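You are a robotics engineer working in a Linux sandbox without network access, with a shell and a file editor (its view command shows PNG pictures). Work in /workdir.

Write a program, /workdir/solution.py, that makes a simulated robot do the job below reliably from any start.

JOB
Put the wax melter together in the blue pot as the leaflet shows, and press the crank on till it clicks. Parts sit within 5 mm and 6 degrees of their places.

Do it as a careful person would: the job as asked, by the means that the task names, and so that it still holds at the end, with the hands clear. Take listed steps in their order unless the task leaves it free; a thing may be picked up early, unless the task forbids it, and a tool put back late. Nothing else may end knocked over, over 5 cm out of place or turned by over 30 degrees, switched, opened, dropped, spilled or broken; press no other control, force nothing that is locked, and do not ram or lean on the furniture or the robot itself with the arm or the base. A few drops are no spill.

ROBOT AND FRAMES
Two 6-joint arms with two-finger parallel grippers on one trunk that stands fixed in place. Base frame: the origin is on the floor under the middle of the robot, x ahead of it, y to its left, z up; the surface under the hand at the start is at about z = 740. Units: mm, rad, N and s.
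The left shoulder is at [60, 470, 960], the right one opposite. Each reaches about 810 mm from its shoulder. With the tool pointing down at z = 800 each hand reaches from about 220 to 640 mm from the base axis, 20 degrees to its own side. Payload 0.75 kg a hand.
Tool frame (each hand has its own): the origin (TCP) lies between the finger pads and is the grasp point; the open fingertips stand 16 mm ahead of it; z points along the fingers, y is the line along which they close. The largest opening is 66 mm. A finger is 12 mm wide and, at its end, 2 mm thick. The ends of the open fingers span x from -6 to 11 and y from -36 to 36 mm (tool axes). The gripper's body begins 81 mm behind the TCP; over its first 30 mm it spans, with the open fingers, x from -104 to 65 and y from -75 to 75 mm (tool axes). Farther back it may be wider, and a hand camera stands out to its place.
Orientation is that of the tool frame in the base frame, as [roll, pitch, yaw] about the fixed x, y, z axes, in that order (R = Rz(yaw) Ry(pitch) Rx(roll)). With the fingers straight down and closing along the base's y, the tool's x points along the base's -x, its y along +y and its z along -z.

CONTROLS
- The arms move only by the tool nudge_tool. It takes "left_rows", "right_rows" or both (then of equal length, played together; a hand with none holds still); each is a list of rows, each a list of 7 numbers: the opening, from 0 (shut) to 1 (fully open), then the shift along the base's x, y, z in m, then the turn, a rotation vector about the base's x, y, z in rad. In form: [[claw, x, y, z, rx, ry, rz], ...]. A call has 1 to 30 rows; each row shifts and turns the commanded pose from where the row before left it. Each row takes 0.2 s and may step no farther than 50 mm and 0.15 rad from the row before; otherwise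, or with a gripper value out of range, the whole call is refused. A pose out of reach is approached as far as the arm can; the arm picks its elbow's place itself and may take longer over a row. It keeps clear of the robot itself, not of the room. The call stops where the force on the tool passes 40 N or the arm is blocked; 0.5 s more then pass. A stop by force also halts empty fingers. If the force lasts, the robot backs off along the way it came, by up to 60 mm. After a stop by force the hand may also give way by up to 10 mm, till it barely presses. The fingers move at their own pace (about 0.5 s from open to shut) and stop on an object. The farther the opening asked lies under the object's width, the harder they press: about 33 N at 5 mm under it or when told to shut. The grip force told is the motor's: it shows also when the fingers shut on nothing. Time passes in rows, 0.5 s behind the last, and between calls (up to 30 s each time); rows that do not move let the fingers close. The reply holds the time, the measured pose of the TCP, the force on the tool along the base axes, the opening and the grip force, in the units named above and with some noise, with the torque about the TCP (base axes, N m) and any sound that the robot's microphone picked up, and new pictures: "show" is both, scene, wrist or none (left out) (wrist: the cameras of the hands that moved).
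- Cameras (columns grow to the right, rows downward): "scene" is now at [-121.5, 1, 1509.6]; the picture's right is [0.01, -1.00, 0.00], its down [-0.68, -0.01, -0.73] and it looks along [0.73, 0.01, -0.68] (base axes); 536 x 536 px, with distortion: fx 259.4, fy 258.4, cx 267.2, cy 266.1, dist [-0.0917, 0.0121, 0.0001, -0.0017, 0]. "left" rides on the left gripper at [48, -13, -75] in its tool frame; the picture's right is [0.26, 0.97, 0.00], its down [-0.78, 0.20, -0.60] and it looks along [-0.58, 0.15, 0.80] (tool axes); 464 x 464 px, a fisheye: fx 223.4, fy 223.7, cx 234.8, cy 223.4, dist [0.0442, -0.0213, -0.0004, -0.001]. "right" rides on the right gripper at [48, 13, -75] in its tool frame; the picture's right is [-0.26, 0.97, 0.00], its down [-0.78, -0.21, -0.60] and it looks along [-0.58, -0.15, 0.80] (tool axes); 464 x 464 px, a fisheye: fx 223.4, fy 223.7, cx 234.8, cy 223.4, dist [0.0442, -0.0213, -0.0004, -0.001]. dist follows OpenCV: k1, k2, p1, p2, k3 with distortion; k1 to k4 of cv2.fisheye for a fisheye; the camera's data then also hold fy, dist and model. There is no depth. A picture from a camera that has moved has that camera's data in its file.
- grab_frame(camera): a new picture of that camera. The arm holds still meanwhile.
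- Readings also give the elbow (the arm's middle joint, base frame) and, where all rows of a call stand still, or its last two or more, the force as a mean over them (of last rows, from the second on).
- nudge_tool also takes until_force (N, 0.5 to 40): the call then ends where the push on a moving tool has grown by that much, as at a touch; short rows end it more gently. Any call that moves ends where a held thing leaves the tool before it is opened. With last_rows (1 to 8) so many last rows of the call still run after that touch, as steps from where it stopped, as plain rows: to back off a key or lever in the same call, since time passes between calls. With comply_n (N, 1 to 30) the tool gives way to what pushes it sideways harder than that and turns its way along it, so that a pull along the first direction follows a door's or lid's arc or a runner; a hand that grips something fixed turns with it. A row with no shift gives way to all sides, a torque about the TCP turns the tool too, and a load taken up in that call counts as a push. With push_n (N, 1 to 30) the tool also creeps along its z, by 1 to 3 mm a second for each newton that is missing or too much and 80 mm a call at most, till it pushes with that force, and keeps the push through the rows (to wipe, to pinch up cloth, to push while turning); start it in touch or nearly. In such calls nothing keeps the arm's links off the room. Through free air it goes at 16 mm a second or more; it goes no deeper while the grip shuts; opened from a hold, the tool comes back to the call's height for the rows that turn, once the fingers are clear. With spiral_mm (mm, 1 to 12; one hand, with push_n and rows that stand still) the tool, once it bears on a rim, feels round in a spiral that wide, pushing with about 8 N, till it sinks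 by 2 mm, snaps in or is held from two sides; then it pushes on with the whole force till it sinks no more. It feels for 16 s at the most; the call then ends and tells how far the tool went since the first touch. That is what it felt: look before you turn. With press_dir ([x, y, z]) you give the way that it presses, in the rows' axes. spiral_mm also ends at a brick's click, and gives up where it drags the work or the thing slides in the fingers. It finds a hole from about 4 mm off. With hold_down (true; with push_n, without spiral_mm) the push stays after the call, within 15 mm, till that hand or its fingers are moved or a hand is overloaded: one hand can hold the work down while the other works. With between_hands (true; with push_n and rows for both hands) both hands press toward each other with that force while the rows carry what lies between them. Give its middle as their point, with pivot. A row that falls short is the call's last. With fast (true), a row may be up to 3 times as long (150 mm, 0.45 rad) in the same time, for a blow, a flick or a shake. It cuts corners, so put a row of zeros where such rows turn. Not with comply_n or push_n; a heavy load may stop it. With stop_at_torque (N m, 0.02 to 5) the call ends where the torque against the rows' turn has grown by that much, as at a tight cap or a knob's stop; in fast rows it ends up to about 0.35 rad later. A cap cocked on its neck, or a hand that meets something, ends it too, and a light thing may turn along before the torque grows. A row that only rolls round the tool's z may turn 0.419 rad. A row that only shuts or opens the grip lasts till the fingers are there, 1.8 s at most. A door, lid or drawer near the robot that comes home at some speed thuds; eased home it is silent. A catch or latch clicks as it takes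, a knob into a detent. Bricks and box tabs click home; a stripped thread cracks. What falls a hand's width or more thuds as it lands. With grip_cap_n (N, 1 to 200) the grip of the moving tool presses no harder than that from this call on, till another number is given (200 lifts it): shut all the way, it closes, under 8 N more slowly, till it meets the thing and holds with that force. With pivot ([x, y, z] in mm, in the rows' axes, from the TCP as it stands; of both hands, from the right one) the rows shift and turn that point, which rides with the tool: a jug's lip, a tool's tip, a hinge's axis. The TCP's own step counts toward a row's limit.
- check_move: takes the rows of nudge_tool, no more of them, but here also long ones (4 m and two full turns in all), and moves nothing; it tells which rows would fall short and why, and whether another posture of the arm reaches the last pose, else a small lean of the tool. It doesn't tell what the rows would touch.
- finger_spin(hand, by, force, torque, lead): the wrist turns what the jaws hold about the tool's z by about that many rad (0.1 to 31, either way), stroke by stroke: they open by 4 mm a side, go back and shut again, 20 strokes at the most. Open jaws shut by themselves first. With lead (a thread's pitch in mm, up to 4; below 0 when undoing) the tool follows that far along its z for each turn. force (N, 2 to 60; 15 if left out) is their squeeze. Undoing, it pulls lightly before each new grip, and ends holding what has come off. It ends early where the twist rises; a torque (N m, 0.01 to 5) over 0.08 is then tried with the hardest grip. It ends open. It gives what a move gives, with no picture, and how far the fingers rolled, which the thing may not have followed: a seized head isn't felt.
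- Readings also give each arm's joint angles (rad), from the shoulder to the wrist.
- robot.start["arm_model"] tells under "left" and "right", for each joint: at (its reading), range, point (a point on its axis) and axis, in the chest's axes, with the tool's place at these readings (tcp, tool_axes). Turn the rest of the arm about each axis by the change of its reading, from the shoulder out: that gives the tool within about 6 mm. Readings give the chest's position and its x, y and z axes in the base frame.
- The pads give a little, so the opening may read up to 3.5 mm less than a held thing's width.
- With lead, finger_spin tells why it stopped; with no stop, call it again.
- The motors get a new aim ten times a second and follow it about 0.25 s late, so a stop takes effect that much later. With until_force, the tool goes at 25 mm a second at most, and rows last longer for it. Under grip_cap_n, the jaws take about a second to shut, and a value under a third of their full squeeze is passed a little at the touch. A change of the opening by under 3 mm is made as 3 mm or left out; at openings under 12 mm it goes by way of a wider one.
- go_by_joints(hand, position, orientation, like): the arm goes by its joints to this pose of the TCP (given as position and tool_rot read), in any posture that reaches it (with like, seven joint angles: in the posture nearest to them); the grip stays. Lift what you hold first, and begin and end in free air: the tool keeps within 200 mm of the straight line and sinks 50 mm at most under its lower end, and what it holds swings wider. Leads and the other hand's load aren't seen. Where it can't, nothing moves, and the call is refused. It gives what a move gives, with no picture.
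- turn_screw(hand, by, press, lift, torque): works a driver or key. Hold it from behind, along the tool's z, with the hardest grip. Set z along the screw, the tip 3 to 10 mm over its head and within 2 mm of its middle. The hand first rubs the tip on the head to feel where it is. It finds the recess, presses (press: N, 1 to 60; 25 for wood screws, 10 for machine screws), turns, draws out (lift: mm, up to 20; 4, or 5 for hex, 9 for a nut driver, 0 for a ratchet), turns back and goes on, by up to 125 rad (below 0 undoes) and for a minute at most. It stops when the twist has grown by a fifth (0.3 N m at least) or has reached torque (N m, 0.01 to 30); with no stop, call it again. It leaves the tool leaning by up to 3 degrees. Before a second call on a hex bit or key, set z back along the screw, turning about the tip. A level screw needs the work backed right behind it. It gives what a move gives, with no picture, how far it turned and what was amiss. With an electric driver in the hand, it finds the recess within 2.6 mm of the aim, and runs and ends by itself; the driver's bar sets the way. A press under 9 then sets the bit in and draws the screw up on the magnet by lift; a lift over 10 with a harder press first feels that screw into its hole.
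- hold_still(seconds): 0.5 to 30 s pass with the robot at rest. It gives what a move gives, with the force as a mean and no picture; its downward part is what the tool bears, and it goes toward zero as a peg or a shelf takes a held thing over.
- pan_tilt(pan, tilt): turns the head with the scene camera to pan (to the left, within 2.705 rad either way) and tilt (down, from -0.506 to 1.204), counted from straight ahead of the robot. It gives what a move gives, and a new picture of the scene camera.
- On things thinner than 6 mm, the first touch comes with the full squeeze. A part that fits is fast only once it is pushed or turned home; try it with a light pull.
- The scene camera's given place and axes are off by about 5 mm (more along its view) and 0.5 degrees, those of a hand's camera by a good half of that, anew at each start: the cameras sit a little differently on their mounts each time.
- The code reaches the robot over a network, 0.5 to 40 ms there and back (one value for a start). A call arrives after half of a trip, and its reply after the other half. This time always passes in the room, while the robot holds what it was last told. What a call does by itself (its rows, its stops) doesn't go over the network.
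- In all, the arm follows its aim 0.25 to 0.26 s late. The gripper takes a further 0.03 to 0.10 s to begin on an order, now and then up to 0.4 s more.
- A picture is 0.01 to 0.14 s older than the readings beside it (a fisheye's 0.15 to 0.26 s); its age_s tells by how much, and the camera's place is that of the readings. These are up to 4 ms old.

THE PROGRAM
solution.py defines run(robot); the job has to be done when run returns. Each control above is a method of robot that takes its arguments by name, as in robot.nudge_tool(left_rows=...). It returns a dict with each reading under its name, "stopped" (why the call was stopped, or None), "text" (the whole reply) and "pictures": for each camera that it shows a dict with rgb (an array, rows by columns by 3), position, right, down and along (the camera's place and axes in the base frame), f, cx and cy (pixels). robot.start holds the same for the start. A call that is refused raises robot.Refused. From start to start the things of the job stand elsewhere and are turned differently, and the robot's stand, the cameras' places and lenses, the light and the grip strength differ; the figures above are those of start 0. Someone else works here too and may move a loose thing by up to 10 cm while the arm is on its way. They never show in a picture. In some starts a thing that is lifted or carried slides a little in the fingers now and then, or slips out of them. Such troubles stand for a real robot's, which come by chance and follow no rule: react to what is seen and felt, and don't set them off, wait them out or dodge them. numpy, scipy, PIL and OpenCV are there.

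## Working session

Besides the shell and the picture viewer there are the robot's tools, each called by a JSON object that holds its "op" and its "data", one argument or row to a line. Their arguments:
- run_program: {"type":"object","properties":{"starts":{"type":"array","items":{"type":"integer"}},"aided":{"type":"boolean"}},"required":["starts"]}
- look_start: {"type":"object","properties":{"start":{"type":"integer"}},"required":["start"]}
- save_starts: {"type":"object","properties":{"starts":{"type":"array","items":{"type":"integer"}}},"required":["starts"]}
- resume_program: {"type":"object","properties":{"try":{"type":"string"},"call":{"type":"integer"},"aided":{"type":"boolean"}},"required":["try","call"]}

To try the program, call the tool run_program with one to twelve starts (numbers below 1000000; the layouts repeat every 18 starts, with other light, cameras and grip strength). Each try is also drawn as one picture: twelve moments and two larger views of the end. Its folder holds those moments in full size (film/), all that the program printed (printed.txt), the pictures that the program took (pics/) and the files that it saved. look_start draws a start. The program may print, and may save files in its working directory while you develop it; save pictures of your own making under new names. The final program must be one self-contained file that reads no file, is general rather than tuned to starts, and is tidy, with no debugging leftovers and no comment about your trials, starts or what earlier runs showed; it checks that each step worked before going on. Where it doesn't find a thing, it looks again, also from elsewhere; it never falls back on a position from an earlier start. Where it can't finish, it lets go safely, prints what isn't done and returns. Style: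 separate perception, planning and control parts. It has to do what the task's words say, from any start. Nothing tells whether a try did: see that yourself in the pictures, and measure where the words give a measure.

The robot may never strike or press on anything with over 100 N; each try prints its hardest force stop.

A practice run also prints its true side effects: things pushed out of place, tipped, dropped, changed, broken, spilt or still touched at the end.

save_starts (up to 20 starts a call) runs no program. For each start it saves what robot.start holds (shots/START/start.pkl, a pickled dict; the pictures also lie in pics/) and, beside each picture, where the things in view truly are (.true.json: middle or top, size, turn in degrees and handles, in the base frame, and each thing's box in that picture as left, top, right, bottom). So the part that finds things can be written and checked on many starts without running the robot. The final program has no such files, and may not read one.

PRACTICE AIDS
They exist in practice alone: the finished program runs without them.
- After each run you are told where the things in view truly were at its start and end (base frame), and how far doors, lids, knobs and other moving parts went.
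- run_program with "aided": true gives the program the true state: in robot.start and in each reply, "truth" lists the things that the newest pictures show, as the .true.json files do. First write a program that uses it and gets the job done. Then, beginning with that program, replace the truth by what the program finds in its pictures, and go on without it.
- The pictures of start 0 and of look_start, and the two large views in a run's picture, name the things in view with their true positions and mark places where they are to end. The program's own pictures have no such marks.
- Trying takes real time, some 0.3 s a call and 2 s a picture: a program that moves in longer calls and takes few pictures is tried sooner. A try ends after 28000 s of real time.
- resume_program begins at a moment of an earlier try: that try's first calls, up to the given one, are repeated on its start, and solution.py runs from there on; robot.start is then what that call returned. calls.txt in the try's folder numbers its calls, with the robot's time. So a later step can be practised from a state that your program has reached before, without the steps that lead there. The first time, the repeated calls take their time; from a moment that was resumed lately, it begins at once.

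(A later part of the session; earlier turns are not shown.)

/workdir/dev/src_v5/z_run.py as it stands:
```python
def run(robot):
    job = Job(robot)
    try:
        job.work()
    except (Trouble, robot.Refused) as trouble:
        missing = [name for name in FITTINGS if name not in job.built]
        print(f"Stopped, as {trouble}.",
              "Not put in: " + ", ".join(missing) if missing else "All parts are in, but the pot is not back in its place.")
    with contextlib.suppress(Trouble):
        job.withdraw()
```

```bash
cd /workdir && cat src/g_control.py
```

```text
# =============================================================================
# Control
# =============================================================================

STIFFNESS = np.array([43.0, 265.0, 227.0, 10.0, 37.0, 10.0])  # N m per rad of lead
FINE_JOINTS = [1, 3, 4, 5]
STILL = np.zeros(6)


def lead_at(hand, q, side):
    """How far the command must lead each joint against its sag and, to a side, its friction."""
    lever = length((apply(forward_kinematics(hand, q), (0, 0, -100)) - SHOULDER[hand])[:2]) / 100
    sag = np.array([0, 4.5 - 4.9 * lever, -10, 0, 1, 0])
    friction = np.array([5, 2.8 * lever - 1.5, 8.5, 1.5, 2, 4])
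    return (sag + side * friction) / 1000


def fell_short(reply):
    return "short" in reply.get("text", "")


def play(moves, **options):
    """Have one arm, or both at once, make its steps and come to rest; returns the last reply."""
    count = 1 + max(map(len, moves.values()))
    rows = {arm.hand + "_rows": arm.rows(steps + [STILL] * (count - len(steps))) for arm, steps in moves.items()}
    for first in range(0, count, 30):
        reply = next(iter(moves)).robot.nudge_tool(**{k: v[first:first + 30] for k, v in rows.items()}, **options)
        for arm in moves:
            arm.read(reply)
        if reply["stopped"] or fell_short(reply):
            raise Trouble(f"a move was cut short ({reply['stopped'] or 'out of reach'})")
    return reply


class Arm:
    """One soft arm.  Poses given to it and read from it are true poses of the tool."""

    def __init__(self, robot, hand):
        self.robot, self.hand = robot, hand
        self.errors = ArmErrors(hand)
        self.clicked = False
        self.read(robot.start)
        self.claw = FULL_OPENING
        self.bias = np.zeros(6)
        self.command = self.q - np.array([0, 14, 6, 0, 1, 0]) / 1000

    def read(self, reply):
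        axes = Rotation.from_euler("xyz", reply[self.hand + "_tool_rot"]).as_matrix()
        self.reading = pose_of(reply[self.hand + "_position"], axes)
        self.q = inverse_kinematics(self.hand, self.reading)
        self.opening = reply[self.hand + "_gripper_width"]
        self.clicked |= any(sound in reply.get("text", "") for sound in ("snap", "click"))
        if reply.get("stopped") or fell_short(reply):
            self.command = self.q + self.bias + lead_at(self.hand, self.q, 0)

    @property
    def tool(self):
        return self.errors.tool(self.q)

    def rows(self, steps):
        return [[self.claw / FULL_OPENING, *map(float, step / (1000, 1000, 1000, 1, 1, 1))] for step in steps]

    def can_pass(self, poses):
        """Whether the robot's own body leaves the hand room at each of the poses."""
        readings = [self.reading] + [forward_kinematics(self.hand, self.angles(pose)) for pose in poses]
        steps = [difference(*pair) for pair in zip(readings, readings[1:])]
        return not fell_short(self.robot.check_move(**{self.hand + "_rows": self.rows(steps)}))

    def look(self):
        reply = play({self: []}, show="wrist")
        return View(reply["pictures"][self.hand], self.errors, self.reading, self.opening)

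    def grip(self, opening):
        opening = float(np.clip(opening, 0, FULL_OPENING))
        if opening != self.claw:
            self.claw = opening
            play({self: [STILL] * 2})

    def still_holds(self):
        play({self: [STILL] * 2})
        return self.opening > 0.8

    def angles(self, pose):
        return self.errors.angles(within_reach(self.errors, pose))

    def steps_along(self, path, extra=0.0):
        """The steps of the command that lead through joint angles."""
        steps, last, side = [], self.q, np.zeros(6)
        for q in path:
            side = np.clip(side + (q - last) / 0.003, -1, 1)
            command = q + self.bias + lead_at(self.hand, q, side) + extra
            step = difference(*(forward_kinematics(self.hand, c) for c in (self.command, command)))
            count = int(max(length(step[:3]) / 48, length(step[3:]) / 0.145)) + 1
            steps += [step / count] * count
            last, self.command = q, command
        return steps

    def follow(self, path, free=True, extra=0.0):
        """Pass through joint angles; in free air, learn from where the joints come to rest."""
        play({self: self.steps_along(path, extra)})
        if free:
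            error = path[-1] - self.q
            self.bias = np.clip(self.bias + 0.8 * error - 0.55 * np.clip(error, -0.007, 0.007), -0.08, 0.08)

    def line(self, start, end, pace):
        """Joint angles along a straight line, about pace mm apart."""
        way = difference(start, end)
        count = int(max(length(way[:3]), 200 * length(way[3:])) / pace) + 1
        return [self.angles(displaced(start, way * (k + 1) / count)) for k in range(count)]

    def slide(self, pose, pace=15.0, free=True):
        """Move in a straight line, by pace mm a row."""
        self.follow(self.line(self.tool, pose, pace), free)

    def swing(self, pose, pace=0.12):
        """Move joint by joint, by pace rad a row, without dipping on the way."""
        first, last = self.q, self.angles(pose)
        count = int(np.max(abs(last - first) * (1.8, 1.5, 1, 1, 1, 1)) / pace) + 1
        heights = np.linspace(self.tool[2, 3], pose[2, 3], count + 1)
        path = []
        for q, z in zip(np.linspace(first, last, count + 1)[1:-1], heights[1:]):
            between = self.errors.tool(q)
            path.append(q if between[2, 3] > z else self.angles(at_height(between, z)))
        self.follow(path + [last])

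    def miss(self, pose, point):
        """From where a point of the tool frame is to where it would be at pose."""
        return apply(pose, point) - apply(self.tool, point)

    def creep(self, pose, point, free=True):
        """Close a small miss by shoulder and wrist, while friction keeps the other joints still."""
        rates = self.errors.jacobian(self.q, point)[np.ix_([0, 1, 2, 5], FINE_JOINTS)]
        wanted = np.append(self.miss(pose, point), difference(self.tool, pose)[5])
        weighted = rates.T * (1, 1, 1, 80 ** 2)
        q = self.q.copy()
        q[FINE_JOINTS] += np.linalg.solve(weighted @ rates + 400 * np.eye(4), weighted @ wanted)
        self.follow([q], free)

    def settle(self, pose, point=PAD, tolerance=1.0):
        """Bring a point of the tool frame to where it would be at pose."""
        self.slide(pose, 10)
        if length(self.miss(pose, point)) > 5:
            self.slide(pose)
        for _ in range(4):
            if length(self.miss(pose, point) * (1, 1, 0.4)) < tolerance:
                break
            self.creep(pose, point)

    def sink(self, pose, point):
        """Go down to a pose by short moves, till something holds the hand up; returns the way left."""
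        start = self.tool
        way = difference(start, pose)
        count = int(length(way[:3]) / 16) + 1
        for k in range(count):
            stage = displaced(start, way * (k + 1) / count)
            if length(way[:3]) < 11:
                self.creep(stage, point, free=False)
            else:
                self.slide(stage, 6, free=False)
            if self.miss(stage, point)[2] < -7:
                break
        return -self.miss(pose, point)[2]

    def enter(self, pose, point):
        """Feel a held thing into the narrow place that it meets at pose; tells whether it is in."""
        if self.miss(pose, point)[2] < -26 and self.sink(raised(pose, 14), point) > 7:
            return False
        for _ in range(2):
            self.settle(raised(pose, 4), point)
            for depth in (1, 7, 8):
                self.creep(raised(pose, -depth), point, free=False)
                if self.miss(pose, point)[2] > 3.5:
                    return True
        return False

    def press(self, point, forces):
        """Bear down on a point of the tool frame with one force after the other, till something clicks."""
        q = self.q
        for force in forces:
            torques = -force * self.errors.jacobian(self.q, point)[2] / 1000
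            self.follow([q], False, torques / STIFFNESS + (0, 0.012, 0.007, 0, 0, 0))
            if self.clicked:
                break

    def relax(self):
        self.follow([self.q], free=False)

    def back_off(self, way=(0, 0, 40)):
        self.slide(shift(*way) @ self.tool, 10)


def shove(starts, way):
    """Move both hands together by a way; each makes up for what it lags behind."""
    count = int(length(way) / 20) + 1
    aims, lags = {arm: arm.tool for arm in starts}, dict.fromkeys(starts, np.zeros(3))
    for share in [*np.linspace(0, 1, count + 1), 1]:
        goals = {arm: shift(*share * way) @ pose for arm, pose in starts.items()}
        last, aims = aims, {arm: shift(*lags[arm]) @ goals[arm] for arm in starts}
        play({arm: arm.steps_along(arm.line(last[arm], aims[arm], 5)) for arm in starts})
        lags = {arm: 0.6 * (lags[arm] + arm.miss(goals[arm], PAD)) for arm in starts}
```

```bash
cd /workdir && cat src/h_job.py src/z_run.py
```

```text
# =============================================================================
# The job
# =============================================================================

# Pan and tilt of the head for an overview, and those to try next.
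HEAD_AIMS = ((0, 0.92), (0, 0.7), (0.3, 0.92), (-0.3, 0.92))
# Roll, lean, height and shift along x of the views that calibrate an arm.
CALIBRATION_VIEWS = ((0, -15, 1020, 0), (0, -30, 950, -40), (70, -25, 960, 0), (140, -30, 970, 40),
                     (80, 0, 940, 0), (0, 15, 940, 90), (-80, 0, 940, 0), (-140, -30, 970, -40),
                     (-70, -25, 960, 40))
# Roll and lean of the wide views of a place.
WIDE_VIEWS = ((-45, -10), (40, 0), (110, -20), (0, -28))
# The tray on which each part is sought first.
TRAY_PARTS = {"left": ("wax pot", "trivet", "strainer", "stopper"),
              "right": ("lid", "thermometer", "stirrer", "crank")}
# Shifts and turns of the aim for a part that will not go in.
PROBES = [(0, 0, 0), (0, 0, 0), (2, 1, 1.5), (-2, -1, -1.5), (-1, 2, -1), (1, -2, 1)]
# The least likeness of a thing where it is expected, and of one that is searched for.
SEEN, FOUND = 0.35, 0.48
TRIES = 7


class Job:
    """The map of the things, which of them are in the pot or lost from sight, and the steps."""

    def __init__(self, robot):
        self.robot = robot
        self.arms = {hand: Arm(robot, hand) for hand in SIDE}
        self.things, self.trays = {}, []
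        self.to_do, self.built, self.lost = list(FITTINGS), ["pot"], set()
        self.snags = collections.Counter()
        self.active = self.taken_from = self.home = None

    def everything(self, *but):
        return [thing for thing in [*self.things.values(), *self.trays] if thing.name not in but]

    def stack(self):
        return [self.things[name] for name in self.built]

    def held(self, arm):
        return next((thing for thing in self.things.values() if thing.holder == arm.hand), None)

    def lose(self, name, message):
        self.lost.add(name)
        raise Trouble(f"the {name} {message}")

    # ---- moving about

    def travel(self, arm, pose):
        """Go up, over whatever stands in the way, and down to a pose."""
        z = Obstacles(self.everything()).clear_height(arm.tool, pose, self.held(arm))
        if arm.tool[2, 3] < z - 6:
            arm.slide(at_height(arm.tool, z), 20)
        arm.swing(at_height(pose, max(z, pose[2, 3])), 0.09 if self.held(arm) else 0.12)
        if pose[2, 3] < z - 6:
            arm.slide(pose)

    def park(self, arm):
        pose = tool_pose((330, 470 * SIDE[arm.hand], 1080), 0)
        if length(arm.miss(pose, PAD)) < 40:
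            return
        if self.things:
            self.travel(arm, pose)
        else:
            arm.swing(pose)

    def withdraw(self):
        for arm in self.arms.values():
            self.park(arm)

    def use(self, hand):
        for arm in self.arms.values():
            if arm.hand != hand:
                self.park(arm)
        self.active = self.arms[hand]
        return self.active

    # ---- looking

    def views_over(self, arm, pose):
        """Two views from above a pose, with the hand turned as it is there."""
        views, obstacles = [], Obstacles(self.everything())
        spots = [displaced(pose, np.pad(s * 36 * unit(pose[:2, 1]), (0, 4))) for s in (-1, 1)]
        z = obstacles.clear_height(*spots) + 8
        for spot in sorted(spots, key=lambda spot: length(arm.miss(spot, PAD))):
            self.travel(arm, at_height(spot, z))
            arm.grip(FULL_OPENING)
            views.append(arm.look())
        return views

    def views_toward(self, target, hand=None, count=2):
        """Some wide views of a place."""
        hand = hand or min(SIDE, key=lambda hand: length(target - SHOULDER[hand]))
        arm, views = self.use(hand), []
        for roll, lean in WIDE_VIEWS[:count]:
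            self.travel(arm, viewpoint(arm.errors, target, roll * DEG, lean * DEG, 965))
            arm.grip(FULL_OPENING)
            views.append(arm.look())
        return views

    def overview(self):
        """Begin a new map with the pot and the trays as the head sees them."""
        self.withdraw()
        for pan, tilt in HEAD_AIMS:
            view = View(self.robot.pan_tilt(pan=pan, tilt=tilt)["pictures"]["scene"])
            self.trays, pot = find_trays(view), find_pot(view)
            if pot and len(self.trays) == 2:
                self.things, self.lost = {"pot": pot}, set()
                return
        raise Trouble("the pot and the two trays were not found")

    def calibrate(self, hand, tray):
        """Learn an arm's errors from views round its tray, and find the things there and the pot."""
        arm, views, known = self.use(hand), [], set(self.things)
        for roll, lean, z, ahead in CALIBRATION_VIEWS:
            arm.swing(viewpoint(arm.errors, tray.position + (ahead, 0, 6), roll * DEG, lean * DEG, z))
            views.append(arm.look())
        calibrate_mount(views)
        tray.put(tray.pose, loose((10, 10, 0.2), (0.1, 0.1, 2)))
        fit(views, [tray], [arm.errors.joints, tray.play], (), (30, 20, 10, 6, 4), by_tint=True)
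        fit(views, [tray], arm.errors.unknowns() + [tray.play], (), (4, 3), fingers=True)
        for name in TRAY_PARTS[hand]:
            if not self.search(views[:8:2], name, np.append(tray.position[:2], TRAY_Z)):
                self.lost.add(name)
        place = self.things["pot"].position
        views += self.views_toward(place + (0, 0, 60), hand)
        self.things["pot"] = seek(views[-2:], "pot", [shift(z=TABLE_Z)], place, 110, self.everything("pot"))[1]
        things = [tray] + [thing for name, thing in self.things.items() if name == "pot" or name not in known]
        for thing in things[1:]:
            level = is_lying(thing.pose) or thing.name in STALKED
            z = TABLE_Z if thing.name == "pot" else TRAY_Z
            loosen(thing, thing.pose if level else at_height(upright(thing.pose), z), 8, 0.2, 0.1)
        unknowns = arm.errors.unknowns() + [thing.play for thing in things] + [view.wobble for view in views]
        fit(views, things, unknowns, (), (4, 3, 2), fingers=True)
        return things

    def survey(self):
        """Find all things, and turn both arms' maps about the shoulders till they agree on the pot."""
        self.overview()
        maps = [self.calibrate(hand, tray) for hand, tray in zip(SIDE, self.trays)]
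        left, right = (things[1].position for things in maps)
        if length(right - left) < 30:
            tangents = [SIDE[hand] * np.cross((0, 0, 1), right - SHOULDER[hand])[:2] for hand in SIDE]
            for hand, things, angle in zip(SIDE, maps, np.linalg.solve(np.transpose(tangents), (right - left)[:2])):
                self.arms[hand].errors.joints.value[0] -= SIDE[hand] * angle
                for thing in things:
                    thing.put(shift(*SHOULDER[hand]) @ turn_z(angle) @ shift(*-SHOULDER[hand]) @ thing.pose)

    def search(self, views, name, place, radius=140):
        """Seek a loose part round a place, and at its height; tells whether it was found."""
        others, finds = self.everything(name), []
        if name in STALKED and "block" in self.things:
            finds.append(seek_in_block(views, name, self.things["block"], others))
        if not finds or finds[0][0] < FOUND or name in self.lost:
            postures = [raised(posture, place[2]) for posture in POSTURES[name]]
            finds.append(seek(views, name, postures, place, radius, others))
        score, thing = max(finds, key=lambda find: find[0])
        if place[2] == TRAY_Z > floor_at(self.trays, thing.position):
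            thing.put(raised(thing.pose, TABLE_Z - TRAY_Z))
            score = track(views, thing, others)
        if score < FOUND:
            return False
        self.things[name] = thing
        self.lost.discard(name)
        if name == "thermometer" and not is_lying(thing.pose):
            read_dial(views, thing)
            self.things["block"] = find_block(views, thing, self.everything("block"))
        return True

    def find_part(self, name):
        """Seek a part where it was last, on the trays, round the pot, on the lid and beyond the trays."""
        things = [self.things.get(name), *self.trays, self.things["pot"]]
        places = [(np.append(thing.position[:2], TRAY_Z), 140) for thing in things if thing]
        if "lid" in self.built:
            places.append((apply(self.things["lid"].pose, (0, 0, LID_TOP)), 50))
        for tray, side in zip(self.trays, SIDE.values()):
            places.append((np.append(tray.position[:2] + (0, 240 * side), TRAY_Z), 140))
        for place, radius in places:
            if self.search(self.views_toward(place, count=4), name, place, radius):
                return
        raise Trouble(f"the {name} is nowhere to be seen")

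    def find_stack(self):
        """Find the pot, with all that is in it, after it has been moved."""
        top = self.things[[name for name in self.built if name in BULKY][-1]]
        views = self.views_toward(np.append(top.position[:2], TABLE_Z + 60))
        score, found = seek(views, top.name, [shift(z=seat_height(top.name))], top.position, 120,
                            self.everything(*self.built))
        if score < SEEN:
            raise Trouble("the pot is nowhere to be seen")
        self.move_stack(found.pose @ inverse(top.pose))
        if top.name == "wax pot":
            pot = self.things["pot"]
            turns = [spun(pot.pose, angle) for angle in FULL_CIRCLE]
            self.move_stack(best_pose(views, Thing("pot", pot.pose), turns, self.everything("pot")) @ inverse(pot.pose))
        self.lost.discard("pot")
        self.measure_stack(views)

    def move_stack(self, move):
        for thing in self.stack():
            thing.put(move @ thing.pose)

    def measure_stack(self, views):
        track_stack(views, self.stack(), map(seat_height, self.built), self.everything())
        if max(likeness(views, thing, self.everything()) for thing in self.stack() if thing.name in BULKY) < SEEN:
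            self.lose("pot", "is no longer where it was")

    def measure_held(self, arm, thing):
        view = arm.look()
        if track_held(view, thing, self.everything()) < SEEN / 2:
            raise Trouble(f"the {thing.name} does not lie right in the fingers")
        if thing.name == "thermometer" and not is_lying(self.taken_from):
            read_dial([view], thing)
        return view

    # ---- handling

    def way_in(self, name, turn=0.0):
        """The poses that a part passes on its way in, and last its seat."""
        pot = self.things["pot"].pose
        yaw = yaw_of(pot)
        if name == "lid":
            yaw = bearing(apply(pot, (POST_X, 0, 120)) - apply(self.things["wax pot"].pose, (0, 0, 95)))
        elif name == "thermometer":
            yaw += wrapped(yaw_of(self.things["lid"].pose) - yaw) / 2
        return [shift(*apply(self.things[base].pose, point)) @ turn_z(yaw + turn) for base, point in FITTINGS[name]]

    def twist(self, name, pose):
        """How far a part at a pose is turned from its place."""
        if name in ANY_TURN:
            return 0.0
        return wrapped(yaw_of(pose) - yaw_of(self.way_in(name)[-1]), SYMMETRY[name] or 2 * math.pi)

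    def plan(self, thing, goals, holds, lifts=(50, 50)):
        """The better of the two arms' ways to bring a thing to one of the goals, or None."""
        obstacles = Obstacles(self.everything(thing.name))
        best = min((plan_transfer(arm.errors, thing, goals, holds, lifts, obstacles)
                    for arm in self.arms.values()), key=lambda plan: plan.cost)
        return best if best.hand else None

    def arm_for(self, plan, thing):
        if plan:
            return self.use(plan.hand)
        if thing.name not in self.built:
            self.lost.add(thing.name)
        raise Trouble(f"no arm can move the {thing.name} to its place")

    def pick(self, arm, thing, plan):
        """Look at a thing from near by, and close the fingers on it."""
        views, before = self.views_over(arm, thing.pose @ plan.grasp), thing.pose
        if thing.name in self.built:
            self.measure_stack(views)
        elif track(views, thing, self.everything()) < SEEN:
            self.lose(thing.name, "is no longer where it was")
        if thing.name == "thermometer" and not is_lying(thing.pose):
            read_dial(views, thing)
        if length(difference(before, thing.pose)[3:]) > 0.3:
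            raise Trouble(f"the {thing.name} has turned")
        pose = raised(thing.pose @ plan.grasp, min(1.5 * self.snags[thing.name], 2.5))
        arm.grip(plan.opening)
        arm.slide(at_height(pose, arm.tool[2, 3]))
        arm.slide(raised(pose, 14), 10)
        arm.settle(pose, PAD, 1.2)
        arm.grip(0)
        if arm.opening > plan.width + 1.5:
            self.snags[thing.name] += 1
            raise Trouble(f"the fingers have met more than the {thing.name}'s hold")
        if arm.opening < max(plan.width - 3.5, 0.8):
            self.lose(thing.name, "is not between the fingers")
        self.taken_from = thing.pose
        thing.put(inverse(arm.tool) @ thing.pose, holder=arm.hand)

    def lower(self, arm, thing, way):
        """Lower a held thing through a list of its poses; tells whether it has come to the last."""
        foot, grasp = thing.position, inverse(thing.pose)
        if not all(arm.enter(gate @ grasp, foot) for gate in way[:-1]):
            return False
        return arm.sink(raised(way[-1] @ grasp, -3), foot) < (10 if thing.name in PRESSES else 7)

    def let_go(self, arm):
        thing = self.held(arm)
        if thing:
            thing.put(arm.tool @ thing.pose)
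        arm.grip(arm.opening + 14)
        arm.back_off()

    def set_down(self, arm, thing, pose):
        in_block = thing.name in STALKED and not is_lying(pose)
        way = [at_height(pose, TRAY_Z + BLOCK_HEIGHT), pose] if in_block else [pose]
        self.travel(arm, raised(way[0] @ inverse(thing.pose), 14))
        if not self.lower(arm, thing, way):
            arm.relax()
        self.let_go(arm)

    def recover(self):
        """After trouble, put back what is held and bring the hands up."""
        for arm in self.arms.values():
            thing = self.held(arm)
            if thing and thing.name not in self.built and arm.still_holds():
                with contextlib.suppress(Trouble):
                    self.set_down(arm, thing, self.taken_from)
            if self.held(arm):
                self.let_go(arm)
                self.account_for(thing)
            elif arm.claw == 0:
                self.let_go(arm)

    def account_for(self, thing):
        """Note where to look first for a thing that has left the fingers on its way."""
        if thing.name in self.built:
            self.lost.add("pot")
        elif length((thing.position - self.way_in(thing.name)[-1][:3, 3])[:2]) < 15:
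            self.built.append(thing.name)
        else:
            self.lost.add(thing.name)

    # ---- the steps

    def drag_pot(self, goal, holds):
        """Take hold of the pot and slide it, with all that is in it, toward a pose."""
        pot = self.things["pot"]
        plan = self.plan(pot, [goal], holds)
        arm = self.arm_for(plan, pot)
        self.pick(arm, pot, plan)
        if self.home is None:
            self.home = self.taken_from
        move = upright(goal) @ inverse(upright(self.taken_from))
        pose = at_height(move @ arm.tool, arm.tool[2, 3] + 2)
        arm.slide(pose, 10, free=False)
        arm.slide(shift(*arm.miss(pose, PAD)[:2]) @ pose, 30, free=False)
        arm.relax()
        pot.put(self.taken_from)
        self.move_stack(move)
        self.let_go(arm)
        self.find_stack()

    def draw_pot_near(self):
        pot = self.things["pot"]
        spot = work_spot(pot, self.trays)
        for _ in range(3):
            if length((pot.position - spot)[:2]) < 22:
                return
            self.drag_pot(pose_of(spot, pot.pose[:3, :3]), RIM_HOLDS)
        raise Trouble("the pot does not follow the hand")

    def get_behind_pot(self, arm, way):
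        """Bring the shut fingers to a pose from which they can push the pot that way, and return it."""
        arm.grip(0)
        obstacles = Obstacles(self.everything()), Obstacles(self.everything(*self.built))
        for pose in shoving_poses(arm.errors, self.things["pot"], way, *obstacles):
            start = pose @ shift(z=-110)
            if arm.can_pass([raised(start, 150)] + [shift(-3, 0, -3) @ pose @ shift(z=z) for z in (-110, -50, 0)]):
                self.travel(arm, start)
                arm.slide(pose @ shift(z=-25), 10)
                arm.settle(pose, PAD, 1.5)
                return pose
        raise Trouble(f"the {arm.hand} hand cannot get behind the pot")

    def shove_pot(self, way):
        """Push the pot away from the robot with both hands."""
        self.withdraw()
        poses = {}
        try:
            for arm in self.arms.values():
                poses[arm] = self.get_behind_pot(arm, way)
            shove(poses, way + 2 * SHOVE_GAP * unit(way))
        finally:
            for arm in poses:
                arm.relax()
                arm.back_off(-110 * arm.tool[:3, 2] - SHOVE_GAP * unit(arm.tool[:3, 2] * (1, 1, 0)))
        self.move_stack(shift(*way))
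        self.find_stack()

    def return_pot(self):
        """Bring the pot back to where and how it stood."""
        pot = self.things["pot"]
        for _ in range(4):
            way = (self.home[:3, 3] - pot.position) * (1, 1, 0)
            if length(way) < 30 and abs(wrapped(yaw_of(self.home) - yaw_of(pot.pose))) < 22 * DEG:
                return
            if way[0] > 20:
                self.shove_pot(way)
            else:
                self.drag_pot(self.home, HANDLE_HOLDS)
        raise Trouble("the pot does not go back")

    def move(self, thing, plan):
        """Put a loose part down in another place or posture."""
        arm = self.arm_for(plan, thing)
        self.pick(arm, thing, plan)
        arm.slide(raised(arm.tool, 40), 10)
        self.travel(arm, raised(plan.goal @ inverse(thing.pose), 30))
        self.measure_held(arm, thing)
        self.set_down(arm, thing, plan.goal)

    def plan_fitting(self, thing):
        """The plan for putting a part in; a lying one may go in turned any way."""
        name, way, lying = thing.name, self.way_in(thing.name), is_lying(thing.pose)
        turns = AROUND if lying or name in ANY_TURN else np.arange(0, 6, SYMMETRY[name] or 7)
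        return self.plan(thing, [way[-1] @ turn_z(turn) for turn in turns], (LYING_HOLDS if lying else HOLDS)[name],
                         (40, way[0][2, 3] - way[-1][2, 3] + 12))

    def plan_righting(self, thing, spots):
        """The plan for standing a lying part on one of the spots or, if it cannot stand, for putting it in."""
        if thing.name in STALKED:
            return self.plan_fitting(thing)
        standing = raised(POSTURES[thing.name][0], TRAY_Z)
        return self.plan(thing, placings(thing, standing, spots), LYING_HOLDS[thing.name])

    def stand_up(self, name):
        """Make a lying part ready to be put in; if no arm can right it as it lies, first lay it another way."""
        for _ in range(4):
            thing = self.things[name]
            if not is_lying(thing.pose):
                return
            spots = free_spots(self.trays, Obstacles(self.everything(name)), thing)
            plan = self.plan_righting(thing, spots)
            if plan:
                if name not in STALKED:
                    self.move(thing, plan)
                return
            lying = [raised(posture, TRAY_Z) for posture in POSTURES[name] if is_lying(posture)]
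            handy = [pose for posture in lying for pose in placings(thing, posture, spots[:2])
                     if self.plan_righting(Thing(name, pose), spots[:2])]
            self.move(thing, self.plan(thing, handy, LYING_HOLDS[name]))
            self.find_part(name)
        raise Trouble(f"the {name} does not stand")

    def put_in(self, name):
        thing = self.things[name]
        plan = self.plan_fitting(thing)
        arm = self.arm_for(plan, thing)
        turn = yaw_of(plan.goal) - yaw_of(self.way_in(name)[-1])
        if name in WIDE:
            views = self.views_over(arm, plan.goal @ plan.grasp)
            self.measure_stack(views)
            if name == "lid":
                track_lean(views, self.things["stirrer"], self.everything(), (0, 0, 8), 0.6, 4)
        self.pick(arm, thing, plan)
        arm.slide(raised(arm.tool, 36), 9)
        for x, y, degrees in PROBES:
            self.travel(arm, raised(self.way_in(name, turn)[0] @ inverse(thing.pose), 18))
            view = self.measure_held(arm, thing)
            if name not in WIDE:
                self.measure_stack([view])
            elif has_strayed(View(self.robot.grab_frame(camera="scene")["pictures"]["scene"]), self.things["pot"]):
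                self.lose("pot", "has been moved")
            if self.lower(arm, thing, [shift(x, y) @ pose for pose in self.way_in(name, turn + degrees * DEG)]):
                self.built.append(name)
                self.let_go(arm)
                return
        raise Trouble(f"the {name} does not go in")

    def check(self, name):
        """Make sure that a part is in its place; returns how far it is turned there."""
        thing, arm = self.things[name], self.active
        thing.put(shift(*self.way_in(name)[-1][:3, 3]) @ turn_z(yaw_of(thing.pose)))
        for look in (lambda: self.views_over(arm, pose_of(thing.position, arm.tool[:3, :3])),
                     lambda: self.views_toward(apply(thing.pose, thing.middle), arm.hand)):
            views = look()
            self.measure_stack(views)
            track(views, thing, self.everything(), 1, 20)
            off = length(thing.position - self.way_in(name)[-1][:3, 3])
            if name == "stopper":
                track_lean(views, thing, self.everything(), thing.middle, 4.5, 28)
            if off < 5 and likeness(views, thing, self.everything()) > 0.8 * SEEN:
                break
        else:
            self.built.remove(name)
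            self.lose(name, "does not sit in its place")
        if tilt_of(thing.pose) > 12 * DEG:
            self.built.remove(name)
            raise Trouble(f"the {name} sits askew")
        if name == "thermometer":
            read_dial(views, thing)
        return self.twist(name, thing.pose)

    def untwist(self, name):
        """Take hold of a part in its seat and turn it the right way."""
        thing = self.things[name]
        plan = self.plan(thing, [spun(thing.pose, -self.twist(name, thing.pose))], HOLDS[name])
        arm = self.arm_for(plan, thing)
        self.pick(arm, thing, plan)
        self.measure_held(arm, thing)
        place = apply(arm.tool, PAD)
        for _ in range(2 + int(abs(self.twist(name, self.taken_from)) / 0.3)):
            pose = spun(arm.tool, -np.clip(self.twist(name, arm.tool @ thing.pose), -0.3, 0.3))
            arm.creep(shift(*place - apply(pose, PAD)) @ pose, PAD, free=False)
        self.let_go(arm)

    def press_home(self, name):
        """Press on the top of a part with the tips of the shut fingers."""
        thing, (height, forces) = self.things[name], PRESSES[name]
        thing.put(shift(*self.way_in(name)[-1][:3, 3]) @ turn_z(yaw_of(thing.pose)))
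        plan = self.plan(thing, [thing.pose], holds_at(0, [(0, 0, height + 5)], AROUND), (20, 20))
        arm = self.arm_for(plan, thing)
        self.measure_stack(self.views_over(arm, thing.pose @ plan.grasp))
        pose = thing.pose @ plan.grasp
        corner = FINGERTIP - (np.clip(50 * pose[2, 0], -4, 4), 0, 0)
        pose = shift(*apply(thing.pose, (0, 0, height)) - apply(pose, corner)) @ pose
        arm.grip(0)
        arm.slide(at_height(pose, arm.tool[2, 3]))
        arm.settle(raised(pose, 7), corner)
        for depth in (0, 5):
            arm.creep(raised(pose, -depth), corner, free=False)
        arm.press(corner, forces)
        arm.relax()
        arm.back_off()

    def install(self, name):
        if name not in self.built:
            if name == "trivet":
                self.draw_pot_near()
            if name in self.lost:
                self.find_part(name)
            if name in LYING_HOLDS:
                self.stand_up(name)
            for arm in self.arms.values():
                arm.clicked = False
            self.put_in(name)
        for rounds in range(7):
            twist = self.check(name)
            if abs(twist) > 2.5 * DEG and name != "lid" and rounds < 3:
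                self.untwist(name)
            elif name == "stopper" and (rounds == 0 or tilt_of(self.things[name].pose) > 8 * DEG):
                self.press_home(name)
            elif name == "crank" and not any(arm.clicked for arm in self.arms.values()):
                self.press_home(name)
            else:
                return
        raise Trouble(f"the {name} does not go home")

    def persist(self, step, *arguments):
        """Do a step, starting it again after trouble."""
        for tries_left in reversed(range(TRIES)):
            try:
                self.recover()
                if "pot" in self.lost:
                    self.find_stack()
                step(*arguments)
                return
            except Trouble as trouble:
                if not tries_left:
                    raise
                print(f"Trying again, as {trouble}.")

    def work(self):
        self.persist(self.survey)
        for name in FITTINGS:
            self.persist(self.install, name)
            self.to_do.remove(name)
        if self.home is not None:
            self.persist(self.return_pot)


def run(robot):
    job = Job(robot)
    try:
        job.work()
        print("The wax melter is put together.")
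    except (Trouble, robot.Refused) as trouble:
        undone = [f"fitting the {name}" for name in job.to_do]
        if job.home is not None:
            undone.append("putting the pot back")
        print(f"Stopped, as {trouble}. Not done: {', '.join(undone)}.")
    finally:
        for step in (job.recover, job.withdraw):
            with contextlib.suppress(Trouble, robot.Refused):
                step()
```

```bash
cd /workdir && ls; ls -d */017* */018* 2>/dev/null | head -30; cat dev/t18.py; cat dev/debug.py
```

```text
build.sh
dev
m0.png
m1.png
m10.png
m2.png
m3.png
pics
runs
shots
solution.py
src
start0
runs/017_start64
runs/017_start65
runs/017_start66
runs/017_start67
runs/017_start68
runs/017_start69
runs/017_start70
runs/017_start71
runs/017_start72
runs/017_start73
runs/017_start74
runs/017_start75
runs/018_start66
runs/018_start76
runs/018_start77
runs/018_start78
runs/018_start79
runs/018_start80
runs/018_start81
runs/018_start84
from eng import *
n,s,h,a,b=int(sys.argv[1]),sys.argv[2],sys.argv[3],int(sys.argv[4]),int(sys.argv[5])
LOG,SNAP=runlog(n,s); E=ArmErrors(h)
C=forward_kinematics(h,inverse_kinematics(h,read_tool(LOG[0][2],h))-np.array([0,14,6,0,1,0])/1000); last=None
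for i,(name,k,o) in enumerate(LOG[:b+1]):
    if name!='nudge_tool': continue
    for r in k.get(h+'_rows',[]): C=displaced(C,np.array(r[1:])*[1000,1000,1000,1,1,1])
    q=inverse_kinematics(h,read_tool(o,h))
    if i>=a:
        c=inverse_kinematics(h,C); J=E.jacobian(q,np.zeros(3)); tau=J[:3].T@np.array(o[h+'_ft_force'])/1000+J[3:].T@np.array(o[h+'_torque'])
        print(i,'q',fv(q[:3],3),'dq',fv((q-last)[:3]*1e3,0),'lead',fv((c-q)*1e3,0),'tau',fv(tau[:3],1),'dz',fv(C[:3,3]-o[h+'_position']))
    last=q


# ---- development tracing
import pickle, traceback, time, builtins
np.set_printoptions(precision=1, suppress=True, linewidth=220)
LOG = []; SNAP = []; TRUTH = {}; TRACE = []
TN = {'pot':'water pot','lid':'melter lid','strainer':'wax strainer','thermometer':'dial thermometer','block':'stirrer block'}
def fv(v, d=1): return ','.join(f'{x:.{d}f}' for x in v)
def fp(p): return f'({fv(p[:3,3])} y{yaw_of(p)/DEG:.1f} t{tilt_of(p)/DEG:.1f})'
def ft(n):
    t = TRUTH.get(TN.get(n, n))
    if not t: return ''
    y = wrapped(t['yaw']+90,360); o = {'pot': 11, 'lid': 19, 'crank': -26}.get(n, 0) * (t['tilt'] < 30)
    return f" T[{t['centre'][0]-o*math.cos(y*DEG):.1f},{t['centre'][1]-o*math.sin(y*DEG):.1f},{t['foot_top_z'][0]:.0f} y{y:.0f} t{t['tilt']}]"
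def say(*a): TRACE.append(' '.join(map(str, (len(LOG)-1, *a))))
def print(*a): say('PRINT', *a); builtins.print(len(LOG)-1, *a)
class Spy:
    def __init__(s, r): s.r = r; s.start = r.start; s.Refused = r.Refused; s.note('start', {}, r.start)
    def note(s, n, k, o):
        LOG.append((n, k, {**o, 'pictures': {c: {a: b for a, b in p.items() if a != 'rgb'} for c, p in o.get('pictures', {}).items()}}))
        if o.get('pictures'): TRUTH.update({t['name']: t for t in o.get('truth', [])})
        extra = [l for l in o.get('text', '').split('\n') if l and not l.startswith(('clock', 'left_', 'right_', 'chest', 'head pan', 'left joints', 'right joints', 'stops so far'))]
        if extra and n == 'nudge_tool': print('!', extra)
    def __getattr__(s, n):
        def f(**k):
            o = getattr(s.r, n)(**k); s.note(n, k, o); return o
        return f
def wrap(cls, name, after=None, before=None):
    old = globals()[name] if cls is None else getattr(cls, name)
    def new(s, *a, **k):
        b = before(s, *a, **k) if before else None
        try: r = old(s, *a, **k)
        except Trouble:
            if name.startswith('measure'): after(s, None, *a, **k)
            raise
        if after: after(s, r, *a, **k)
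        return r
    if cls is None: globals()[name] = new
    else: setattr(cls, name, new)
JOB = []
wrap(Job, '__init__', lambda s, r, *a: JOB.append(s))
def snap(views, tag):
    for v in views: SNAP.append((tag, v.call, v.hand, v.camera(), v.camera(v.hand), [(t.name, t.pose, t.holder) for t in JOB[0].everything()]))
def _look(s, v): v.call = len(LOG) - 1
wrap(Arm, 'look', _look)
def _follow(s, r, path, *a, **k):
    import sys
    who = [sys._getframe(i).f_code.co_name for i in range(2, 6)]; who = '<'.join([w for w in who if w != 'new'][:2])
    o = LOG[-1][2]
    say(f'   . {s.hand[0]} {who} at', fv(s.tool[:3,3]), 'e', fv(s.tool[:3,3]-s.errors.tool(path[-1])[:3,3]), 'eq', fv((s.q-path[-1])*1e3,0), 'bias', fv(s.bias*1e3,0), 'F', fv(o[s.hand+'_ft_force'],0), 'w', s.opening)
wrap(Arm, 'follow', _follow)
wrap(Arm, 'grip', lambda s, r, o, **k: o < 1 and say('grip ->', s.opening, LOG[-1][2][s.hand+'_gripper_force']))
wrap(Arm, 'enter', lambda s, r, pose, point: say('enter', r, 'off', fv(-s.miss(pose, point))))
def see(views, t): say('  see', t.name, f'{likeness(views, t, JOB[0].everything()):.2f}', fp(t.pose) + ft(t.name))
def _stack(s, r, views):
    snap(views, 'stack')
    for t in s.stack():
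        if t.name == s.built[-1] or t.name in ('pot', 'wax pot', 'lid'): see(views, t)
wrap(Job, 'measure_stack', _stack)
wrap(None, 'track', lambda views, r, t, o, *a: t in JOB[0].things.values() and (snap(views, 'track'), see(views, t)))
wrap(None, 'read_dial', lambda views, r, t: say('  dial', fp(views[0].tool @ t.pose if t.holder else t.pose) + ft(t.name)))
wrap(None, 'seek', lambda views, r, n, *a: say('  seek', n, f'{r[0]:.2f}', fp(r[1].pose) + ft(n)))
wrap(Job, 'search', lambda s, r, views, *a: snap(views, 'search'))
def _r0(view, t, o): t._before = t.pose
def _held(view, r, t, o):
    snap([view], 'held'); d = t.pose @ inverse(t._before)
    say('held', t.name, f'{r:.2f}', 'shift', fv(apply(d, PAD)-PAD), 'turn', fv(difference(t._before, t.pose)[3:]/DEG), fp(view.tool @ t.pose) + ft(t.name))
wrap(None, 'track_held', _held, _r0)
wrap(Job, 'survey', lambda s, r: [say('found', n, fp(t.pose) + ft(n)) for n, t in s.things.items()] + [say(h, fv(a.errors.joints.value/DEG), fv(a.errors.flange.value[:3])) for h, a in s.arms.items()])
wrap(Job, 'arm_for', lambda s, r, p, t: say('PLAN', t.name, r.hand, f'cost {p.cost:.1f} lean {180-tilt_of(p.grasp)/DEG:.0f} q', fv(r.errors.angles(t.pose @ p.grasp), 2), '>', fv(r.errors.angles(p.goal @ p.grasp), 2), 'goal', fp(p.goal)))
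wrap(Job, 'lower', lambda s, r, arm, t, way, *a, **k: (say if r else print)('lowered', t.name, r, 'off', fv(difference(way[-1], arm.tool @ t.pose) / (1,1,1,DEG,DEG,DEG))))
wrap(Job, 'check', lambda s, r, *a: say('CHECK', a[-1], fv([r/DEG])))
wrap(None, 'track_lean', lambda views, r, t, *a: t in JOB[0].things.values() and say('  lean', t.name, fp(t.pose) + ft(t.name)))
wrap(Job, 'get_behind_pot', lambda s, r, arm, way: say('SHOVE', arm.hand, fp(r), 'q', fv(arm.errors.angles(r), 2), 'way', fv(way)))
wrap(Arm, 'can_pass', lambda s, r, poses: r or say('cannot pass', fp(poses[-1])))
wrap(None, 'seek_in_block', lambda views, r, n, *a: say('  in block', n, f'{r[0]:.2f}', fp(r[1].pose) + ft(n)))
def _play(moves, r, **k):
    if len(moves) > 1: say('   both', *[f"{a.hand[0]} {fv(apply(a.tool, FINGERTIP))} F {fv(r[a.hand+'_ft_force'],0)}" for a in moves])
wrap(None, 'play', _play)
_run = run
def run(robot):
    t0 = time.time()
    try: _run(Spy(robot))
    except Exception: print(traceback.format_exc())
    print('clock', LOG[-1][2].get('clock'), 'cpu', round(time.process_time()), 'wall', round(time.time()-t0))
    pickle.dump((LOG, SNAP), open('log.pkl', 'wb'))
    pickle.dump({h: [u.value for u in a.errors.unknowns()] for h, a in JOB[0].arms.items()}, open('errors.pkl', 'wb'))
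    open('trace.txt', 'w').write('\n'.join(TRACE) + '\n')
```

```bash
cd /workdir && ls runs/017_start66 | head; cat runs/017_start66/printed.txt; wc runs/017_start66/calls.txt; sed -n 130,150p runs/017_start66/calls.txt | cut -c1-260
```

```text
calls.txt
film
film.png
pics
printed.txt
solution.py
Trying again, as the wax pot does not go in.
Trying again, as a move was cut short (stopped in row 5 (left hand): the held thing left the tool; the commanded pose is now the measured one).
The wax melter is put together.
  673  2692 15327 runs/017_start66/calls.txt
130 257.6 s nudge_tool
131 261.1 s nudge_tool
132 262.6 s nudge_tool
133 263.4 s nudge_tool
134 263.5 s grab_frame
135 264.6 s nudge_tool
136 265.5 s nudge_tool
137 266.5 s nudge_tool
138 267.4 s nudge_tool
139 268.3 s nudge_tool
140 269.7 s nudge_tool
141 271.0 s nudge_tool
142 272.3 s nudge_tool
143 273.4 s nudge_tool
144 274.4 s nudge_tool
145 275.3 s nudge_tool
146 276.2 s nudge_tool
147 277.2 s nudge_tool
148 278.1 s nudge_tool
149 279.0 s nudge_tool
150 279.9 s nudge_tool
```

```bash
cd /workdir && grep -n "enter False" -B22 -A16 runs/018_start84/trace.txt | cut -c1-190; grep -c "enter False" runs/01[0-8]*/trace.txt | grep -v ":0"
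```

```text
121-125    . l creep<settle at 569.1,370.4,835.8 e -1.6,-0.5,-1.5 eq 0,1,4,4,1,-4 bias 2,5,-9,-3,2,2 F -10,2,1 w 23.4
122-126    . l creep<settle at 571.0,370.6,836.4 e 0.3,-0.2,-1.0 eq 0,4,-4,1,2,-1 bias 2,4,-9,-3,2,2 F -0,-0,-3 w 23.4
123-127 grip -> 2.8 32.8
124-128    . l slide<put_in at 569.3,371.8,864.3 e -1.7,1.1,-8.0 eq -1,16,-1,-2,3,-1 bias 2,-4,-8,-2,1,3 F 2,-1,-9 w 3.1
125-129    . l slide<travel at 569.5,372.0,984.2 e 0.3,0.2,-3.6 eq 0,7,1,-1,-1,1 bias 2,-6,-9,-2,1,2 F -4,-0,-8 w 3.1
126-130    . l swing<travel at 408.8,40.0,988.9 e -5.5,-6.3,1.1 eq 15,19,-40,-1,22,7 bias -6,-18,20,-2,-12,0 F -10,14,-8 w 3.1
127-131    . l slide<travel at 414.6,49.8,930.4 e 0.4,3.4,-6.5 eq -4,-4,30,-2,-17,-0 bias -5,-16,-0,-1,-2,1 F 12,-15,-4 w 3.1
128-132 held wax pot 0.76 shift -0.6,0.8,0.0 turn -1.3,0.0,0.7 (395.9,-2.8,836.3 y-14.3 t1.7) T[393.0,-6.0,831 y-14 t2]
129-134    . l slide<settle at 414.4,46.4,922.1 e 0.9,0.5,-0.8 eq -1,1,0,-3,-2,-1 bias -5,-17,-0,-1,-2,1 F 12,-14,-2 w 3.1
130-135    . l creep<settle at 414.5,46.3,921.8 e 0.9,0.3,-1.1 eq -1,1,2,-3,-4,1 bias -5,-17,-1,0,-1,0 F 9,-11,-4 w 3.1
131-136    . l creep<settle at 414.8,46.5,921.9 e 1.2,0.4,-0.9 eq -1,2,-1,-4,-2,-1 bias -5,-18,-1,1,-0,1 F 11,-14,-4 w 3.1
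132-137    . l creep<settle at 414.2,47.4,921.4 e 0.4,1.2,-1.4 eq -1,-2,9,-4,-6,1 bias -5,-17,-4,2,1,0 F 9,-11,-5 w 3.1
133-138    . l creep<settle at 413.5,46.2,923.3 e -0.1,-0.3,0.7 eq -0,-1,-0,2,-0,1 bias -5,-17,-4,1,1,-0 F 11,-13,-4 w 3.1
134-139    . l creep<enter at 414.7,46.2,922.2 e 0.7,-0.1,4.5 eq 0,-10,4,-4,-5,2 bias -5,-17,-4,1,1,-0 F -1,1,-3 w 3.1
135-140    . l creep<enter at 415.0,45.4,919.5 e 0.9,-0.5,7.6 eq 0,-20,12,-2,-14,2 bias -5,-17,-4,1,1,-0 F 1,-1,-1 w 3.1
136-141    . l creep<enter at 414.3,46.4,916.3 e 0.4,0.3,5.4 eq 0,-14,8,-2,-6,2 bias -5,-17,-4,1,1,-0 F 2,-3,-1 w 3.1
137-142    . l slide<settle at 413.8,48.7,922.7 e 0.3,2.8,-0.2 eq -2,-7,13,-4,-3,0 bias -4,-15,-10,2,2,-0 F -4,6,-5 w 3.1
138-143    . l creep<settle at 414.5,46.0,922.5 e 1.0,-0.6,-0.1 eq -1,-1,2,-0,-7,1 bias -4,-15,-11,3,4,-0 F 9,-10,-3 w 3.1
139-144    . l creep<settle at 413.7,47.4,921.8 e 0.1,0.8,-0.7 eq -1,-1,5,1,-2,0 bias -4,-15,-12,2,4,-0 F 8,-9,-4 w 3.1
140-145    . l creep<enter at 414.7,46.1,920.5 e 0.8,-0.5,3.0 eq -0,-6,1,-1,-4,1 bias -4,-15,-12,2,4,-0 F 3,-4,-2 w 3.1
141-146    . l creep<enter at 414.9,45.3,920.4 e 0.7,-1.0,8.7 eq 1,-17,2,-2,-4,3 bias -4,-15,-12,2,4,-0 F 1,-2,-1 w 3.1
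142-147    . l creep<enter at 415.2,45.1,919.6 e 1.1,-1.1,8.8 eq -0,-15,-1,-0,-3,1 bias -4,-15,-12,2,4,-0 F -0,-1,-1 w 3.1
143:147 enter False off 2.2,-2.4,1.5
144-147 PRINT lowered wax pot False off 2.4,-2.1,66.5,-0.9,-0.3,0.1
145-148    . l slide<travel at 414.6,47.3,993.6 e -0.6,2.2,6.8 eq -2,-21,16,-0,-4,3 bias -3,-2,-21,2,5,-1 F -11,13,-9 w 3.1
146-149    . l swing<travel at 413.7,46.1,990.0 e 0.2,0.1,3.3 eq -1,-8,4,3,-4,3 bias -3,1,-22,2,7,-2 F -6,8,-5 w 3.1
147-150    . l slide<travel at 412.9,47.6,932.5 e -0.6,1.6,-4.4 eq -1,1,12,-0,-5,-2 bias -3,1,-28,2,8,-1 F 11,-14,-3 w 3.1
148-151 held wax pot 0.74 shift -0.1,-0.1,-0.1 turn -0.2,-0.1,-0.2 (394.7,-7.4,839.9 y-13.6 t0.6) T[392.0,-10.0,836 y-14 t1]
149-153    . l slide<settle at 414.6,45.3,925.0 e 1.2,-0.8,2.2 eq 0,1,-10,-2,3,0 bias -3,0,-24,2,7,-1 F 6,-9,-2 w 3.1
150-154    . l creep<settle at 412.7,46.7,921.7 e -0.9,0.8,-1.3 eq 0,1,2,-0,4,1 bias -3,-0,-24,2,6,-2 F -9,11,-7 w 3.1
151-155    . l creep<settle at 414.0,45.8,922.4 e 0.5,-0.1,-0.6 eq -0,2,-2,-1,0,0 bias -3,-1,-23,3,6,-2 F -3,4,-7 w 3.1
152-156    . l creep<enter at 414.3,44.0,918.8 e 0.4,-1.5,0.7 eq 0,-2,1,3,-8,1 bias -3,-1,-23,3,6,-2 F -6,8,-4 w 3.1
153-157    . l creep<enter at 413.7,44.9,910.5 e -0.5,-0.2,-1.8 eq -0,5,-2,3,2,0 bias -3,-1,-23,3,6,-2 F -10,11,-5 w 3.1
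154-157 enter True off -1.0,-0.1,-8.7
155-158    . l slide<sink at 415.0,43.5,901.5 e 1.5,-1.7,3.2 eq 0,1,-12,-1,2,0 bias -3,-1,-23,3,6,-2 F 7,-10,-3 w 3.1
156-159    . l slide<sink at 414.4,44.1,886.2 e 1.0,-1.4,0.1 eq 1,2,-5,-1,-4,2 bias -3,-1,-23,3,6,-2 F 5,-7,-3 w 3.1
157-160    . l slide<sink at 414.1,44.3,876.8 e 0.8,-1.5,3.0 eq 1,-3,-4,0,-2,2 bias -3,-1,-23,3,6,-2 F 3,-4,-3 w 3.1
158-161    . l slide<settle at 413.5,44.9,863.5 e 0.2,-0.9,-0.4 eq 0,5,-8,1,4,0 bias -3,-2,-21,2,5,-2 F -5,5,-3 w 3.1
159-162    . l creep<enter at 413.6,44.9,858.6 e -0.1,-0.4,-0.4 eq 0,5,-9,1,7,0 bias -3,-2,-21,2,5,-2 F -9,12,-4 w 3.1
runs/010_start20/trace.txt:1
runs/010_start26/trace.txt:32
runs/011_start26/trace.txt:1
runs/011_start29/trace.txt:1
runs/018_start84/trace.txt:1
```

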